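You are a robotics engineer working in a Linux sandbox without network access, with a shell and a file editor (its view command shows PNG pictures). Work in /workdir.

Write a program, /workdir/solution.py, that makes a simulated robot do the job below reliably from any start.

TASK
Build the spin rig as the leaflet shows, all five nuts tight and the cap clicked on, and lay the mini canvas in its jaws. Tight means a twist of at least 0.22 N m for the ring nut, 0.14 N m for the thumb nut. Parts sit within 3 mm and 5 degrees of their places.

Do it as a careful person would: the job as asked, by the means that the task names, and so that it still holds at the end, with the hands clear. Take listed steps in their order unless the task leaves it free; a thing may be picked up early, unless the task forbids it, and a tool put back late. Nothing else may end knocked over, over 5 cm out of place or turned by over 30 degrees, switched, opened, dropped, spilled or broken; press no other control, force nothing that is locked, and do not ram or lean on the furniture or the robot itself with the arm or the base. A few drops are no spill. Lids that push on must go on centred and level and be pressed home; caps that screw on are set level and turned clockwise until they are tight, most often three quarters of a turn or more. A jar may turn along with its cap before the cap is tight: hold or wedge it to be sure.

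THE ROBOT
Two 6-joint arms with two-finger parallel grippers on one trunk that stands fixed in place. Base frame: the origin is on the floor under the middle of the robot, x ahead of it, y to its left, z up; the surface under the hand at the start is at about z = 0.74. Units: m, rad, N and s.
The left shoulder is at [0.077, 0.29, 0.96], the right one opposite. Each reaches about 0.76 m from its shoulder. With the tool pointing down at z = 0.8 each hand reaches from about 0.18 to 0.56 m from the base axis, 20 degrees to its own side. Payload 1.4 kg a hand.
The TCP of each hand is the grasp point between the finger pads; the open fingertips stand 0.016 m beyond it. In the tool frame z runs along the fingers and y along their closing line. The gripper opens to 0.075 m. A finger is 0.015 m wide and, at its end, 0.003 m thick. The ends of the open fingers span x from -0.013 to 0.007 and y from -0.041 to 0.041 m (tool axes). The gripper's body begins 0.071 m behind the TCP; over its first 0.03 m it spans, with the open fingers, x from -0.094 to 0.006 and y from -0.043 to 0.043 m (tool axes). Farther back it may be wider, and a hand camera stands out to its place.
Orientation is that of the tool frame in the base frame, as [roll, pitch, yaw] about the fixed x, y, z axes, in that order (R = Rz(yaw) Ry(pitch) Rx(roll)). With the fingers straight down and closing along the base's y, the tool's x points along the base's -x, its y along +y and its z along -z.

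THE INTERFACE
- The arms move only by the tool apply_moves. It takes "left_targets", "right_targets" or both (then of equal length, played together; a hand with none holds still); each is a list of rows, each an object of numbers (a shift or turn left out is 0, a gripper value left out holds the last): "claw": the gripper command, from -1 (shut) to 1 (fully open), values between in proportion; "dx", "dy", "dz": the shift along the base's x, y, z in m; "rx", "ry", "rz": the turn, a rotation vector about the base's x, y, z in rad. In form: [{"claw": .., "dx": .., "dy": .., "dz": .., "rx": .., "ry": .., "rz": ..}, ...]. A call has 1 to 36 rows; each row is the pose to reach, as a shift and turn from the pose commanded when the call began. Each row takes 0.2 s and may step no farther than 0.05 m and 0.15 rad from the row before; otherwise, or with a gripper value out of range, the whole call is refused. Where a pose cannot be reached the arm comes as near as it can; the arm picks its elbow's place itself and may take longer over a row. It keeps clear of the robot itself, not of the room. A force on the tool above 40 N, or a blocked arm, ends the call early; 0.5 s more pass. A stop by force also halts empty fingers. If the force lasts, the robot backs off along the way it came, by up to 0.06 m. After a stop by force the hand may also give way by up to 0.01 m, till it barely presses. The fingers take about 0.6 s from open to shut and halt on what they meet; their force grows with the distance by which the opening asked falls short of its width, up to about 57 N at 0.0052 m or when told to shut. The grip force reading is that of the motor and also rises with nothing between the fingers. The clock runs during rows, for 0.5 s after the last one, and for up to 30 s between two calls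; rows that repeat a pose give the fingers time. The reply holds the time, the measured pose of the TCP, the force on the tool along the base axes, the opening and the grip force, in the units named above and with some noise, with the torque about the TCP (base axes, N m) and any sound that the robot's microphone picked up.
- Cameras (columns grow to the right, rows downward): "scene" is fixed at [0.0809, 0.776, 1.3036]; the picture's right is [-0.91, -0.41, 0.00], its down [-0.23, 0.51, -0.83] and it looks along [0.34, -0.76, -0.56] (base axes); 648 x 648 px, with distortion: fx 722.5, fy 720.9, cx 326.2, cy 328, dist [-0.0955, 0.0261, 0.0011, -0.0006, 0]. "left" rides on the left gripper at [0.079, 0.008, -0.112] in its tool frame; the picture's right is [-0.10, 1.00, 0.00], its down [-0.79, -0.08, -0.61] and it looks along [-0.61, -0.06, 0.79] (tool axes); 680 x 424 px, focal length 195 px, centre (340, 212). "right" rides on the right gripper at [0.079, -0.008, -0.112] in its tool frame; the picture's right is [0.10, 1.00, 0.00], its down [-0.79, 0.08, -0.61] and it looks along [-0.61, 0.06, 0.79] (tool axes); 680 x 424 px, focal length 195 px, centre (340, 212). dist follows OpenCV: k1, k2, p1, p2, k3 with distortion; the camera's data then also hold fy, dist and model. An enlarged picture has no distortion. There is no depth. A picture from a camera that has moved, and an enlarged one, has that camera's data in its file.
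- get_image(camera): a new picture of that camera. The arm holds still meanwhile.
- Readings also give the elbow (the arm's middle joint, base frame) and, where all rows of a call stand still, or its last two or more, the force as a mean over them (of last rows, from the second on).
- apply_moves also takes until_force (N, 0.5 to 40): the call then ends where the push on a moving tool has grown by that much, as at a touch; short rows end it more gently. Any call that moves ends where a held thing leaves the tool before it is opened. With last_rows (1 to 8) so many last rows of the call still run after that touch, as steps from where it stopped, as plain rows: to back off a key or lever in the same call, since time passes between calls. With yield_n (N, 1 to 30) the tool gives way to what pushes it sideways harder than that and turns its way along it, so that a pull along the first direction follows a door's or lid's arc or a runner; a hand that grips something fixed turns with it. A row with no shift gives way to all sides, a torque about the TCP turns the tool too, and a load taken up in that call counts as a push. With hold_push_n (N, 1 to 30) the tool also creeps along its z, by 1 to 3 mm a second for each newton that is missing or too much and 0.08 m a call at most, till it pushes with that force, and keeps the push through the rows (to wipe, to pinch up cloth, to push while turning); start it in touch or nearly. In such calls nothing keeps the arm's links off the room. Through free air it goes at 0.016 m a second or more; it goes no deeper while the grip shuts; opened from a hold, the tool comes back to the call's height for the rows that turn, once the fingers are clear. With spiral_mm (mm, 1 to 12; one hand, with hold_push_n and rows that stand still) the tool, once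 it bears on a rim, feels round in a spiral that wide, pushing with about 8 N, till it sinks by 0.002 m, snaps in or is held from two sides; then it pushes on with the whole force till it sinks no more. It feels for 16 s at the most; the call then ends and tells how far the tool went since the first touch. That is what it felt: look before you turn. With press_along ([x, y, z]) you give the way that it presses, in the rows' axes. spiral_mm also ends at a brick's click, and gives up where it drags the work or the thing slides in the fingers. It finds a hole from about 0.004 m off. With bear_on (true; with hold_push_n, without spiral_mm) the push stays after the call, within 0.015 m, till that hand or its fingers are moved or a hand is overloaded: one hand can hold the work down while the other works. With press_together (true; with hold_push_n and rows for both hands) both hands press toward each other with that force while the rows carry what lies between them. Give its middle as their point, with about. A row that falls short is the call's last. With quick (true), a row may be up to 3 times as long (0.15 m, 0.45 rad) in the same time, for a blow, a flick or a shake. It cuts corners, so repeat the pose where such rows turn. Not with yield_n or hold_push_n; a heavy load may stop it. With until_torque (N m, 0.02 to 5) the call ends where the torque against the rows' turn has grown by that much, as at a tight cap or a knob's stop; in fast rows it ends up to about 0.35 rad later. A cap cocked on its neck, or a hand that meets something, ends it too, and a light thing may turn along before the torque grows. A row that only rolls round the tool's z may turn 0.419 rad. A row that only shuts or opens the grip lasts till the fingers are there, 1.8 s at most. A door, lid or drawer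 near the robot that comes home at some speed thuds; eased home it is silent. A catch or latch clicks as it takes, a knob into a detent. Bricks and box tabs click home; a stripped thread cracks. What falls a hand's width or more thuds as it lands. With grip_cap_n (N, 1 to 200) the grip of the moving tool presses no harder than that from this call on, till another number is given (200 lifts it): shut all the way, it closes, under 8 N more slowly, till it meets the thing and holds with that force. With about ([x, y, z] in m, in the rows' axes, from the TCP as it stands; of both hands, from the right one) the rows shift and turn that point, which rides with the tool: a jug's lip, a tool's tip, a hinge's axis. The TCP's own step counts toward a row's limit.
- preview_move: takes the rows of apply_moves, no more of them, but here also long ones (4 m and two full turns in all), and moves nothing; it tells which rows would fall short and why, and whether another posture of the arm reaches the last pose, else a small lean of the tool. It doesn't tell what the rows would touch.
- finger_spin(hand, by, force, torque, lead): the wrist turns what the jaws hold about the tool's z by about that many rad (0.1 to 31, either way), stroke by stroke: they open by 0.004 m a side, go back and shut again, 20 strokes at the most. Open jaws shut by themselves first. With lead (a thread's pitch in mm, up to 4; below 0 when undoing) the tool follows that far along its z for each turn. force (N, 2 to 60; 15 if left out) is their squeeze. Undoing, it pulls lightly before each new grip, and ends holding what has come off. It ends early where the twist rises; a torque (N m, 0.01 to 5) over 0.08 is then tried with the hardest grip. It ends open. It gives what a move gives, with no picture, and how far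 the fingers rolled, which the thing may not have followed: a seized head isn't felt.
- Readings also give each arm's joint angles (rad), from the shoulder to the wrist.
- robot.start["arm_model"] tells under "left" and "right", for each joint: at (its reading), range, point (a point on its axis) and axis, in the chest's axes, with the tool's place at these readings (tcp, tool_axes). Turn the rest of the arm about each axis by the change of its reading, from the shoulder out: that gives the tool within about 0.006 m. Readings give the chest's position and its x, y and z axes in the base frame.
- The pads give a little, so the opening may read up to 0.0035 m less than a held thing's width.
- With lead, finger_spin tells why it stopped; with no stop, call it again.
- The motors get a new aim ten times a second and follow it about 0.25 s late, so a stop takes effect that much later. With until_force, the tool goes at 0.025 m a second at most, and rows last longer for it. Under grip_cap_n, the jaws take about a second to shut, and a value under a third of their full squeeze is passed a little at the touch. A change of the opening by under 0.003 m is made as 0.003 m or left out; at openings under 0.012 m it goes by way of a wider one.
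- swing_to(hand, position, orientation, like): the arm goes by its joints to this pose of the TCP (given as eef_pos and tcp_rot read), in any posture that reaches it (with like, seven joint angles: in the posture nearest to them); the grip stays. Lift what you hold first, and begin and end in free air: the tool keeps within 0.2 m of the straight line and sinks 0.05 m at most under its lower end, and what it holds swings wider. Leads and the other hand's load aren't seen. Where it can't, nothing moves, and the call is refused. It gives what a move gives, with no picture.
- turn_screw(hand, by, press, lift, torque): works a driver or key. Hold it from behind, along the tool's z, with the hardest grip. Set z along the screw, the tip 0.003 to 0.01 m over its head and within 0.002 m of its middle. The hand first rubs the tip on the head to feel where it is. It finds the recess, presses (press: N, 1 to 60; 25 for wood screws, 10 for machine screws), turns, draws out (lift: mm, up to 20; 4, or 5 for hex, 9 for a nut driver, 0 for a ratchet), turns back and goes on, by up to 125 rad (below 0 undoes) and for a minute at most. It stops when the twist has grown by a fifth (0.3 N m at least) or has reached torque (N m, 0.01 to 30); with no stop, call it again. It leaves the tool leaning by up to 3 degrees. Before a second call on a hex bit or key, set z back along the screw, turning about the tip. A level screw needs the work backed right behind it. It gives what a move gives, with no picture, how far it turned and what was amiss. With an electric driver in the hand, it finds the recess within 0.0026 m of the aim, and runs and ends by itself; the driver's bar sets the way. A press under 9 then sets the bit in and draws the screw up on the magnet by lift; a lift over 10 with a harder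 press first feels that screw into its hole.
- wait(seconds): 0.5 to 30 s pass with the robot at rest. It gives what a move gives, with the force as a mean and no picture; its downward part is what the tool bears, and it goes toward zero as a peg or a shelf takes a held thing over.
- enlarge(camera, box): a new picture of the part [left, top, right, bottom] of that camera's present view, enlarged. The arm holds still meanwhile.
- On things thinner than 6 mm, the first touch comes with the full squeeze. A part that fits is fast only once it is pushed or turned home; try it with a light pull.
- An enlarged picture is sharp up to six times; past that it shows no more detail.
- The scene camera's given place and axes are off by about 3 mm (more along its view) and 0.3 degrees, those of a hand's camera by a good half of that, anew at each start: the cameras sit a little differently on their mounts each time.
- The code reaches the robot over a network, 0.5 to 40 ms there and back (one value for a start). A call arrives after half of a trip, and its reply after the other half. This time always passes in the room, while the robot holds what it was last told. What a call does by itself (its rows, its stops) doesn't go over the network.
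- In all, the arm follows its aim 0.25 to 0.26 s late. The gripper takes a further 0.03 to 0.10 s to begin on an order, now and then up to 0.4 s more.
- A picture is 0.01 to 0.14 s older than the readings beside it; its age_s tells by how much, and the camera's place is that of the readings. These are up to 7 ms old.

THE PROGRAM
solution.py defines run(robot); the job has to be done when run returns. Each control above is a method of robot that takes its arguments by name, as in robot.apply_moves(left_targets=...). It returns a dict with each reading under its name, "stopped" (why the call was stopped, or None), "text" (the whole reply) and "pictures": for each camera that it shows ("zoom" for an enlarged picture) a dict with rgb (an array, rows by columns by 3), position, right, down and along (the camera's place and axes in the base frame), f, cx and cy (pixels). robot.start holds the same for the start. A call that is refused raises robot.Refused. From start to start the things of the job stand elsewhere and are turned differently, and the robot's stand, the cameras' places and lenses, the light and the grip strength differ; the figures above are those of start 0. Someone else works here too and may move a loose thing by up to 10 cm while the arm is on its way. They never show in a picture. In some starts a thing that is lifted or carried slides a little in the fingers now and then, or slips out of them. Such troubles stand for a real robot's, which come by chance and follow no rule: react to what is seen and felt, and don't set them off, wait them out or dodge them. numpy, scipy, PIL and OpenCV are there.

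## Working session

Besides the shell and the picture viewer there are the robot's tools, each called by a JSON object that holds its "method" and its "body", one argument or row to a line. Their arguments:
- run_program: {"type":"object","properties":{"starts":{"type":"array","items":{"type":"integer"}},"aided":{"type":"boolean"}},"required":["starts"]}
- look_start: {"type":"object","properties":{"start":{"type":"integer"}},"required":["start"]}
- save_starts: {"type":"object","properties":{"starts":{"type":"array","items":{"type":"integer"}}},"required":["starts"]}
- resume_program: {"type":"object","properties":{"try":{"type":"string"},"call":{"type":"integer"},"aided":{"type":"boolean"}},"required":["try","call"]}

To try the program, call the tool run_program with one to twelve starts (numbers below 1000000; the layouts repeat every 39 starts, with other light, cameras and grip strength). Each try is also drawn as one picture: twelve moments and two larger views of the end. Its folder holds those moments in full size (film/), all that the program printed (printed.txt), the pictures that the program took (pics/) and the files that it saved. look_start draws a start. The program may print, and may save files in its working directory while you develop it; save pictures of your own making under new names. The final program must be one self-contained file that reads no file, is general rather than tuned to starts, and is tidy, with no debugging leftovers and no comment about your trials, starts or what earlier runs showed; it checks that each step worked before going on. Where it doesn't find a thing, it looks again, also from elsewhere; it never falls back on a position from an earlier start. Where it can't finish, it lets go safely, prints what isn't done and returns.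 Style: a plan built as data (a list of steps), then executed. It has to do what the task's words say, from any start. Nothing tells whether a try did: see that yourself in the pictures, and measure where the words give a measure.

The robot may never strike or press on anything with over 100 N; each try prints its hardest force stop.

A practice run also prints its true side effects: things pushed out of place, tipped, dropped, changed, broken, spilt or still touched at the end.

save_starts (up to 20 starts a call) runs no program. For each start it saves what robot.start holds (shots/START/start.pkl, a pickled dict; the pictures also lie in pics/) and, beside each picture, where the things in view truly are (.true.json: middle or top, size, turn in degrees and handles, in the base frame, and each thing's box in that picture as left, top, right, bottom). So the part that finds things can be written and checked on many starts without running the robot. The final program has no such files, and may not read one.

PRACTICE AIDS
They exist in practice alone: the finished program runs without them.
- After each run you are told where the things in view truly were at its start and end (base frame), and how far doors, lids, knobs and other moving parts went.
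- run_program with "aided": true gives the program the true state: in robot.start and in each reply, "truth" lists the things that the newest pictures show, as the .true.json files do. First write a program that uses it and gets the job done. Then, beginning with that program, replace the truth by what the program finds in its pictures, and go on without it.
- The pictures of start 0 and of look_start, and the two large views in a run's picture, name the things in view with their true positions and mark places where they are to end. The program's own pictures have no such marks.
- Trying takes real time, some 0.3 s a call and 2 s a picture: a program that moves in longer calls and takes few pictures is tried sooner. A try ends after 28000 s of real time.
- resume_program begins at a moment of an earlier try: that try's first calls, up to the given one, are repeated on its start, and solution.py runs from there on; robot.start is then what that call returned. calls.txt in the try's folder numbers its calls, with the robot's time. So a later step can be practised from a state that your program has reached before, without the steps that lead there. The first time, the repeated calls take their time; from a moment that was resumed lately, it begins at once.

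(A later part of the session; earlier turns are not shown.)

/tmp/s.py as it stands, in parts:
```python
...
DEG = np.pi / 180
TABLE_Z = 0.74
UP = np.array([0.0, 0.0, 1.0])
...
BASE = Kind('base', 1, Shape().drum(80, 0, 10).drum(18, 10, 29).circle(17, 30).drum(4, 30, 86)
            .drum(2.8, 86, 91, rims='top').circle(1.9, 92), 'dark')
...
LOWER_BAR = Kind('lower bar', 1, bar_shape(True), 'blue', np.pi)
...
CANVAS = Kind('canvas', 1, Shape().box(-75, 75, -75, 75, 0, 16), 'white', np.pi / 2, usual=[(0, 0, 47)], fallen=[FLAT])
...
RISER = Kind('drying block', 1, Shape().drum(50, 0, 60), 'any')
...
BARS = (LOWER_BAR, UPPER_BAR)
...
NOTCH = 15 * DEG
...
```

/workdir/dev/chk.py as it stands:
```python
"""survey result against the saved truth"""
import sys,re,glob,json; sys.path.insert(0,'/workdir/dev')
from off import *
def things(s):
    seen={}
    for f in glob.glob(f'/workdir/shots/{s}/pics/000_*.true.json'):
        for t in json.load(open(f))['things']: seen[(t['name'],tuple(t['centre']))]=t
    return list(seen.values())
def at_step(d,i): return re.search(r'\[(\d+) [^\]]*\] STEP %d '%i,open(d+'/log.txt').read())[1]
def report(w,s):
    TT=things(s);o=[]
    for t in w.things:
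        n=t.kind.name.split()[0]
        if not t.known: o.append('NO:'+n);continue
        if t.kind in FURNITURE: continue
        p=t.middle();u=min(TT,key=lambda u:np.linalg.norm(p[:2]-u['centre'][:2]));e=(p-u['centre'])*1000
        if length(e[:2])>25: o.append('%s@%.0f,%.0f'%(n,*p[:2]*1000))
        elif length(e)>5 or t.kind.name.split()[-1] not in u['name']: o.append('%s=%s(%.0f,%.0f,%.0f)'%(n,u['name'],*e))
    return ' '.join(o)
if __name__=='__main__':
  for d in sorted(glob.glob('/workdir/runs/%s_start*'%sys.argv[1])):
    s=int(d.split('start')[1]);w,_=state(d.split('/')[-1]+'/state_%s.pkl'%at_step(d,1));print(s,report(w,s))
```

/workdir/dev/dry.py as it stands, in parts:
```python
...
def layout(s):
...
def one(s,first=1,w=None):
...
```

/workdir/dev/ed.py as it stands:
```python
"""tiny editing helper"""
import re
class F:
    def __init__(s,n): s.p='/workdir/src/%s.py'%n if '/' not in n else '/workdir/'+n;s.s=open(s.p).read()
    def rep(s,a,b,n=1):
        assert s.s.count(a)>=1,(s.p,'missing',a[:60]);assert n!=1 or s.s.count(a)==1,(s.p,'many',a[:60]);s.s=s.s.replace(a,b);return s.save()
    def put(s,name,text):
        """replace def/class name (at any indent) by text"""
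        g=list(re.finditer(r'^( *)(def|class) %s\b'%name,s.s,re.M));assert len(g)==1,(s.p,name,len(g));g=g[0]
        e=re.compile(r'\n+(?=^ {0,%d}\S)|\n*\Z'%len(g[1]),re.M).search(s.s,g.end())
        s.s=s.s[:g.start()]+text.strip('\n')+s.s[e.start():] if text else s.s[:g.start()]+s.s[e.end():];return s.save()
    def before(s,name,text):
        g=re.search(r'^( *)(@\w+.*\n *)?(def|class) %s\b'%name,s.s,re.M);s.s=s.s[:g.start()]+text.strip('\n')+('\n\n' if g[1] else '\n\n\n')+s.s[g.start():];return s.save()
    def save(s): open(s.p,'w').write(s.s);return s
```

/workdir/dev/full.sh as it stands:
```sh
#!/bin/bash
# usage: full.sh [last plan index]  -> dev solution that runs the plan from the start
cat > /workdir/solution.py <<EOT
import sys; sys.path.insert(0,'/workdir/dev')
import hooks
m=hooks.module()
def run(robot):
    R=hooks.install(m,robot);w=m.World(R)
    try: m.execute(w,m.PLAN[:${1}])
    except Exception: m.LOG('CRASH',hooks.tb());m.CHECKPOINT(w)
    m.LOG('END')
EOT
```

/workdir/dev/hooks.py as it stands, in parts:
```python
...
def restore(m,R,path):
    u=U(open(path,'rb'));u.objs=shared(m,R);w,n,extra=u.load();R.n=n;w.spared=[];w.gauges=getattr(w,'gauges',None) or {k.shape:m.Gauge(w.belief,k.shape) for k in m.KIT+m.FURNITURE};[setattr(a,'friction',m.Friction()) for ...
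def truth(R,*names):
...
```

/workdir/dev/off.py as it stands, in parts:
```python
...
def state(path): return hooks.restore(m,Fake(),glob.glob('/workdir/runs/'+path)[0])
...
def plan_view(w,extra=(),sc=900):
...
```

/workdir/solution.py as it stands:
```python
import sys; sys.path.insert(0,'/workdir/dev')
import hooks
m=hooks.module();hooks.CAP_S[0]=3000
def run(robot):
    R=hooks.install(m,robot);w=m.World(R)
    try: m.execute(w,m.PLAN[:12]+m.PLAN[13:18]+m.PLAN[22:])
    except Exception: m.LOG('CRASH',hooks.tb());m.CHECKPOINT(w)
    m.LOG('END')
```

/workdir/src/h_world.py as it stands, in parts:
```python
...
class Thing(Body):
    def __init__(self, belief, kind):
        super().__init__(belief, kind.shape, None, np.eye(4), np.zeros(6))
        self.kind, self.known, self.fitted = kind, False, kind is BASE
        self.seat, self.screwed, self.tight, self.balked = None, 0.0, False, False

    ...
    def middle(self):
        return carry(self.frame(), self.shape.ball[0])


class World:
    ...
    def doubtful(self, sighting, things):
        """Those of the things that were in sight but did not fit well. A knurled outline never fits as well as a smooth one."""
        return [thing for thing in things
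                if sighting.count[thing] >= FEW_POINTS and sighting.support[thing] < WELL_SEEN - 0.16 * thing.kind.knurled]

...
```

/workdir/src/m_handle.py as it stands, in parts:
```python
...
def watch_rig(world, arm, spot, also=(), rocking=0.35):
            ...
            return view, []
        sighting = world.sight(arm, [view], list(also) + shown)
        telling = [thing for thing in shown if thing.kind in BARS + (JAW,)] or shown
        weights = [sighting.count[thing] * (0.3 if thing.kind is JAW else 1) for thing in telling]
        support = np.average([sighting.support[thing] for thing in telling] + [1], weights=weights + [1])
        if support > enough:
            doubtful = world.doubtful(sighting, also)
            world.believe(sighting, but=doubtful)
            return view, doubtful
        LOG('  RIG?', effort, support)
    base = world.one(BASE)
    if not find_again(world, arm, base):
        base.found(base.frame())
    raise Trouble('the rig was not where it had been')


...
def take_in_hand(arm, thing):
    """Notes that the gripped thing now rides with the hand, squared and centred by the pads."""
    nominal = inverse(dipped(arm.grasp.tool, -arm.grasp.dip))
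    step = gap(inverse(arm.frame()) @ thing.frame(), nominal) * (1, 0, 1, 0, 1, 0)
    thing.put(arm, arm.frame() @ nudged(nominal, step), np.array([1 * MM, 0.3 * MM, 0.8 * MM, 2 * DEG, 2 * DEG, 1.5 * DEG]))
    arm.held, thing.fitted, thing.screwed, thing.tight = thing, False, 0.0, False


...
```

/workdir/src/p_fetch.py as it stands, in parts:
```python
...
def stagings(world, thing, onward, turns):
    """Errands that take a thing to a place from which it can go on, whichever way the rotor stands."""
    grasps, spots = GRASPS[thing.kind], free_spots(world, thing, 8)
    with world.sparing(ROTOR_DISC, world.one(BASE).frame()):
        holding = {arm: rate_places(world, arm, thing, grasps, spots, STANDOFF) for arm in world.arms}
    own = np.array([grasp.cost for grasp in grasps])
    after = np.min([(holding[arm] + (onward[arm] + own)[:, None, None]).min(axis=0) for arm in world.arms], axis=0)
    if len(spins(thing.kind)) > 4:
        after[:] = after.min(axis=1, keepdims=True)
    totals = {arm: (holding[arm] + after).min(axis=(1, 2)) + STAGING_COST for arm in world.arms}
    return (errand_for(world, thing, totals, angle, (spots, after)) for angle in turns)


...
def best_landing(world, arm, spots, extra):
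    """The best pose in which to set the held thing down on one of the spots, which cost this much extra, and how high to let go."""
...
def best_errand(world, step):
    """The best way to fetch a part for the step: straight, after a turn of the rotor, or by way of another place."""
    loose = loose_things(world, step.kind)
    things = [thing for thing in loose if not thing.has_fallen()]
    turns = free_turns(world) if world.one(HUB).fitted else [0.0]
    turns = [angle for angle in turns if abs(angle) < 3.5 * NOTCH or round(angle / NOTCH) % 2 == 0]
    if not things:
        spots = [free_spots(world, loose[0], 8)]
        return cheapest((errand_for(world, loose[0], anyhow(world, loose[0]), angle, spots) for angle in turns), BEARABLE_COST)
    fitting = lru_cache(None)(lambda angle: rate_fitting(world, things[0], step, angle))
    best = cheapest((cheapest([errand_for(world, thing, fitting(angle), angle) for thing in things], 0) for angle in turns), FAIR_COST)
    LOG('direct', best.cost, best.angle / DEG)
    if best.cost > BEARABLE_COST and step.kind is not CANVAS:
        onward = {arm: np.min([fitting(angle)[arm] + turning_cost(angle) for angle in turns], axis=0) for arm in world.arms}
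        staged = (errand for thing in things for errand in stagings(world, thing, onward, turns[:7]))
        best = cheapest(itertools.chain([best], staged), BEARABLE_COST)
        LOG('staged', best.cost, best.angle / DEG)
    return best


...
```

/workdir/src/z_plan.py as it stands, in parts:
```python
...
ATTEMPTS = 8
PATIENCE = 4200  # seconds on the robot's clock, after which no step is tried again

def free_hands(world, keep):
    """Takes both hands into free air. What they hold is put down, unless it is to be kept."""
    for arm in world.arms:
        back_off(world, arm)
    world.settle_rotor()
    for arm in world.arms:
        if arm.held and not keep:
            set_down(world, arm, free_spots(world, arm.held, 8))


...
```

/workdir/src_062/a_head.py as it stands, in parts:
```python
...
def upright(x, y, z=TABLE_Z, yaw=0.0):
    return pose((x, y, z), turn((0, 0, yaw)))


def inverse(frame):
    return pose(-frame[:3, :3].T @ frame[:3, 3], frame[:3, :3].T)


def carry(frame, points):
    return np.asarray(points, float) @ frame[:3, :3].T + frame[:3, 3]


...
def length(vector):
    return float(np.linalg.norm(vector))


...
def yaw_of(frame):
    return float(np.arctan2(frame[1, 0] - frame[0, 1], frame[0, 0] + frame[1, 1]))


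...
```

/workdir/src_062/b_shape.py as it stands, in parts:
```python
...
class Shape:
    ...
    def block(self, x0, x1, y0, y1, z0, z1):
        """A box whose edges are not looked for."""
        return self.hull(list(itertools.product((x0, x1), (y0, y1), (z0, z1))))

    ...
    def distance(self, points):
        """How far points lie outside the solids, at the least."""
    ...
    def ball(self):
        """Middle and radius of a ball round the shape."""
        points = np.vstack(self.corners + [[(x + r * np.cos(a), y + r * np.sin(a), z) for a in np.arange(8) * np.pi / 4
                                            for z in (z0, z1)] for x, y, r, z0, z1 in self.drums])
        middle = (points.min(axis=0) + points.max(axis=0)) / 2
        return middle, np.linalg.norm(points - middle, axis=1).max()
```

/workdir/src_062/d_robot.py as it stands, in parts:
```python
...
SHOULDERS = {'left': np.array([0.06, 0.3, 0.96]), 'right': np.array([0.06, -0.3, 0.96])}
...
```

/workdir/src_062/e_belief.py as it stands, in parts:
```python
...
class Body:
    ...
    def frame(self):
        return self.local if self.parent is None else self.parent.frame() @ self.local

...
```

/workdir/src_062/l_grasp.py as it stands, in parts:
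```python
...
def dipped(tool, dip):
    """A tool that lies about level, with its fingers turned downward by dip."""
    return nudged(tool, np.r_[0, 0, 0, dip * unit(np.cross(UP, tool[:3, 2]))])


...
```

```bash
cd /workdir; cat > /tmp/e3.py <<'E'
import sys; sys.path.insert(0,'dev')
from ed import F
F('n_mount').rep("felt = self.arm.held is not None","felt = self.thing.known")
E
python /tmp/e3.py; cat > /tmp/t.py <<'E'
import sys; sys.path.insert(0,'/workdir/dev')
from dry import *
ims=[]
np.set_printoptions(precision=0)
for s in (11,17):
    w=layout(s);ims.append(plan_view(w,sc=560))
    for t in w.things:
        if t.known:
            p=t.middle();r=min(length(p[:2]-SHOULDERS[k][:2]) for k in SHOULDERS)
            if r>.58 or t.kind in (RISER,): print(s,t.kind.name,p*1000,round(r*1000),round(yaw_of(t.frame())/DEG))
cv2.imwrite('/workdir/out/a.png',np.hstack(ims))
E
python /tmp/t.py; cat src/d_robot.py | sed -n 1,50p
```

```text
11 jaw [570.  19. 760.] 582 -176
11 jaw [ 631. -148.  760.] 591 -58
11 ring nut [ 764. -257.  746.] 705 0
11 thumb nut [709. 429. 745.] 662 0
11 leaflet stand [748.  62. 870.] 728 5
11 drying block [578. 426. 770.] 533 0
17 jaw [ 658. -270.  760.] 599 -62
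17 thumb nut [716. 351. 746.] 658 0
17 cap [ 654. -374.  745.] 599 0
17 leaflet stand [728.  37. 870.] 718 4
17 drying block [613. 359. 770.] 556 0
# ---------------------------------------------------------------- the robot's build

SHOULDERS = {'left': np.array([0.06, 0.3, 0.96]), 'right': np.array([0.06, -0.3, 0.96])}
SHOULDER_OUT, UPPER_ARM, FOREARM, WRIST, ELBOW_BEND = 0.02, 0.264, 0.25224, 0.074, 0.24013
TOOL_POINT = np.array([0.044, 0.0, 0.1663])
JOINT_LOW = np.array([-2.4, -1.536, 0.42, -1.536, -1.536, -2.059])
JOINT_HIGH = np.array([2.4, 2.059, 3.054, 1.536, 1.536, 2.059])
JOINT_AXES = (2, 1, 1, 1, 0, 2)
LINK_LOADS = ((1, 12.0, UPPER_ARM / 2), (2, 10.0, FOREARM / 2), (3, 6.0, 0.04), (5, 10.0, 0.06))
FULL_OPENING = 0.075
FINGERTIP = np.array([(-5, 0, 16), (5.5, 0, 16)]) * MM


def link_frames(side, joints):
    """The frames of the six links and of the tool, for one posture or many."""
    joints = np.asarray(joints, float)
    angles = joints + (0, 0, -ELBOW_BEND, ELBOW_BEND, 0, 0)
    places = (SHOULDERS[side], (SHOULDER_OUT, 0, 0), (0, 0, UPPER_ARM), (0, 0, FOREARM), (0, 0, WRIST), (0, 0, 0))
    frame, frames = np.eye(4), []
    for i, (axis, place) in enumerate(zip(JOINT_AXES, places)):
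        step = np.tile(pose(place), joints.shape[:-1] + (1, 1))
        a, b = (axis + 1) % 3, (axis + 2) % 3
        step[..., a, a] = step[..., b, b] = np.cos(angles[..., i])
        step[..., b, a] = np.sin(angles[..., i])
        step[..., a, b] = -step[..., b, a]
        frame = frame @ step
        frames.append(frame)
    return np.stack(frames + [frame @ pose(TOOL_POINT)], axis=-3)


def tool_frame(side, joints):
    return link_frames(side, joints)[..., 6, :, :]


def solve_joints(side, tool):
    """The joint angles for one tool pose or many; the elbow's is out of range where the arm is too short."""
    wrist = tool[..., :3, 3] - tool[..., :3, :3] @ TOOL_POINT - SHOULDERS[side]
    swing = np.arctan2(wrist[..., 1], wrist[..., 0])
    cos, sin = np.cos(swing)[..., None], np.sin(swing)[..., None]
    outward, sideways = cos * tool[..., 0, :3] + sin * tool[..., 1, :3], cos * tool[..., 1, :3] - sin * tool[..., 0, :3]
    pitch = np.arctan2(outward[..., 2], tool[..., 2, 2]) % (2 * np.pi)
    out = np.hypot(wrist[..., 0], wrist[..., 1]) - SHOULDER_OUT - WRIST * np.sin(pitch)
    up = wrist[..., 2] - WRIST * np.cos(pitch)
    bend = np.arccos(np.clip((out ** 2 + up ** 2 - UPPER_ARM ** 2 - FOREARM ** 2) / (2 * UPPER_ARM * FOREARM), -1, 1))
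    shoulder = np.arctan2(out, up) - np.arctan2(FOREARM * np.sin(bend), UPPER_ARM + FOREARM * np.cos(bend))
    return np.stack([swing, shoulder, bend + ELBOW_BEND, pitch - shoulder - bend - ELBOW_BEND,
                     -np.arcsin(np.clip(sideways[..., 2], -1, 1)), np.arctan2(sideways[..., 0], sideways[..., 1])], axis=-1)


def gravity_torques(frames):
```

View /workdir/out/a.png

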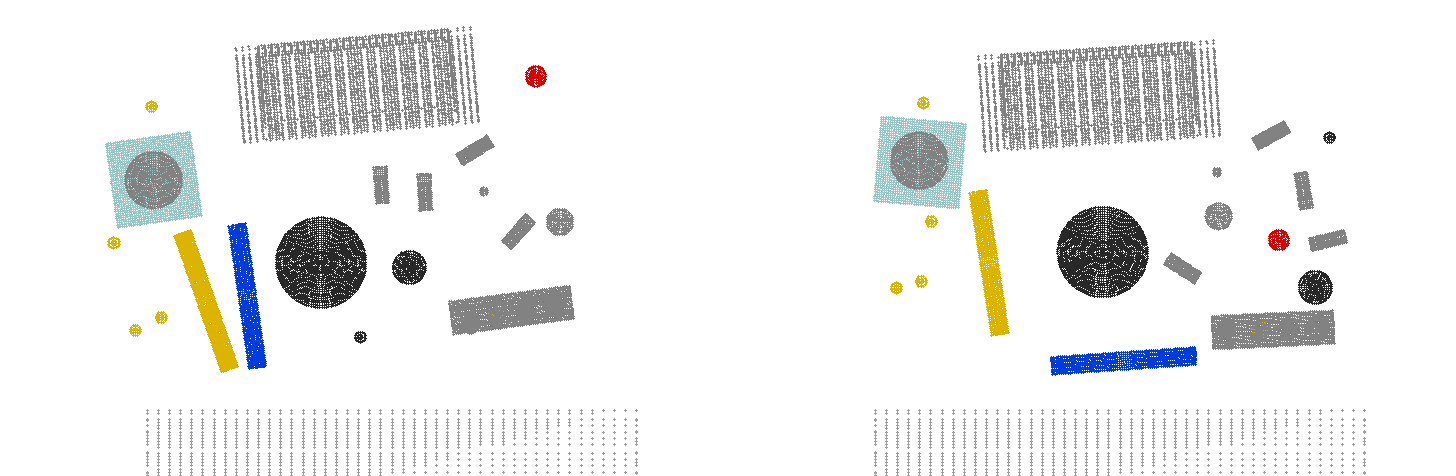

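```bash
cd /workdir; cat > /tmp/e4.py <<'E'
import sys; sys.path.insert(0,'dev')
from ed import F
p=F('p_fetch')
p.put('free_spots','''
def free_spots(world, thing):
    """Poses on the table with room round them, as near as may be to where both arms work well. The canvas goes back on its block."""
    turns, caution = np.array([upright(0, 0, 0, yaw) for yaw in np.arange(24) * NOTCH]), world.arms[0].caution
    if thing.kind is CANVAS:
        return (world.one(RISER).frame() @ turns @ CANVAS.usual[0])[None]
    spots = np.array([(x, y, TABLE_Z + 0.004) for x in np.arange(0.23, 0.5, 0.015) for y in np.arange(-0.48, 0.49, 0.015)])
    radius = 0.015 + 0.025 * caution if thing.kind.large else thing.shape.ball[1]
    clear = np.minimum(np.linalg.norm(spots[:, :2] - world.one(BASE).frame()[:2, 3], axis=1) - 0.13,
                       0.025 - (spots[:, :2] @ world.ground[:, :2].T + world.ground[:, 2]).max(axis=1))
    for other in world.things:
        if other.known and other is not thing and not other.fitted:
            level = spots + (other.frame()[2, 3] - TABLE_Z) * UP
            clear = np.minimum(clear, other.shape.distance(carry(inverse(other.frame()), level)))
    reaches = np.linalg.norm(spots[:, None, :2] - np.array(list(SHOULDERS.values()))[:, :2], axis=2)
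    costs = reaches.max(axis=1) - 3 * np.minimum(clear - radius, 0.04) + 0.5 * np.abs(spots[:, 0] - 0.33)
    costs[clear < min(radius + 0.015, clear.max())] = np.inf
    chosen = [thing.rested] if thing.kind in BARS and thing.parent in world.arms and thing.rested[2, 3] < TABLE_Z + 0.002 else []
    while len(chosen) < 8 / caution and costs.min() < np.inf:
        chosen.append(upright(*spots[costs.argmin(), :2], TABLE_Z, 0))
        costs[np.linalg.norm(spots - chosen[-1][:3, 3], axis=1) < 0.07] = np.inf
    return np.array(chosen)[:, None] @ turns[::2]
''')
p.rep("free_spots(world, thing, 8)","free_spots(world, thing)").rep("free_spots(world, loose[0], 8)","free_spots(world, loose[0])")
F('z_plan').rep("free_spots(world, arm.held, 8)","free_spots(world, arm.held)").rep("PATIENCE = 4200","PATIENCE = 3000")
F('h_world').rep("self.seat, self.screwed, self.tight, self.balked = None, 0.0, False, False","self.rested, self.seat, self.screwed, self.tight, self.balked = None, None, 0.0, False, False")
m=F('m_handle')
m.rep("    nominal = inverse(dipped(arm.grasp.tool, -arm.grasp.dip))\n","    nominal, thing.rested = inverse(dipped(arm.grasp.tool, -arm.grasp.dip)), thing.frame()\n")
m.rep('''            return view, doubtful
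''','''            return view, doubtful
        if any(thing.parent is arm and sighting.support[thing] < 0.3 for thing in world.doubtful(sighting, also)):
            return view, also
''')
F('dev/hooks.py').rep("[t.__dict__.setdefault('balked',False) for t in w.things];","[(t.__dict__.setdefault('balked',False),t.__dict__.setdefault('rested',np.eye(4)+1)) for t in w.things];")
E
python /tmp/e4.py; cat > /tmp/t.py <<'E'
import sys; sys.path.insert(0,'/workdir/dev')
from off import *
w,i=state('063_start69/state_283.pkl');w0,_=state('063_start69/state_236.pkl')
arm=[a for a in w.arms if a.held][0];t=arm.held;t.rested=w0.one(LOWER_BAR).frame()
for c in (1,.45,.2):
    for a in w.arms: a.caution=c
    sp=free_spots(w,t);print(len(sp))
    try: best_landing(w,arm,sp,0.)
    except Exception as e: print(repr(e))
E
python /tmp/t.py & python dev/dry.py 25; wait; for r in 056 059; do ls -d runs/${r}_* | sed 's/.*start//' | tr '\n' ' '; echo; done
```

```text
5
NoRoom('there is no place to set the lower bar down')
11
set down [350.  90. 740.] 0.31160739263517856 9.490643980494316e-15
14
set down [350.  90. 740.] 0.31160739263517856 9.490643980494316e-15
25 OK 1338s pics 342 cpu 106 t9 t20 t22 |  | 
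1 2 3 4 5 6 7 8 
10 11 12 13 14 15 16 17 18 19 39 9 
```

```bash
cd /workdir; cp -r src src_064; bash dev/full.sh; sed -i 's/^m=hooks.module()/m=hooks.module();hooks.CAP_S[0]=10200/' solution.py; rm -f /tmp/abort; (nohup python dev/guard.py 064 >/dev/null 2>&1 &)
```

```text
(no output)
```

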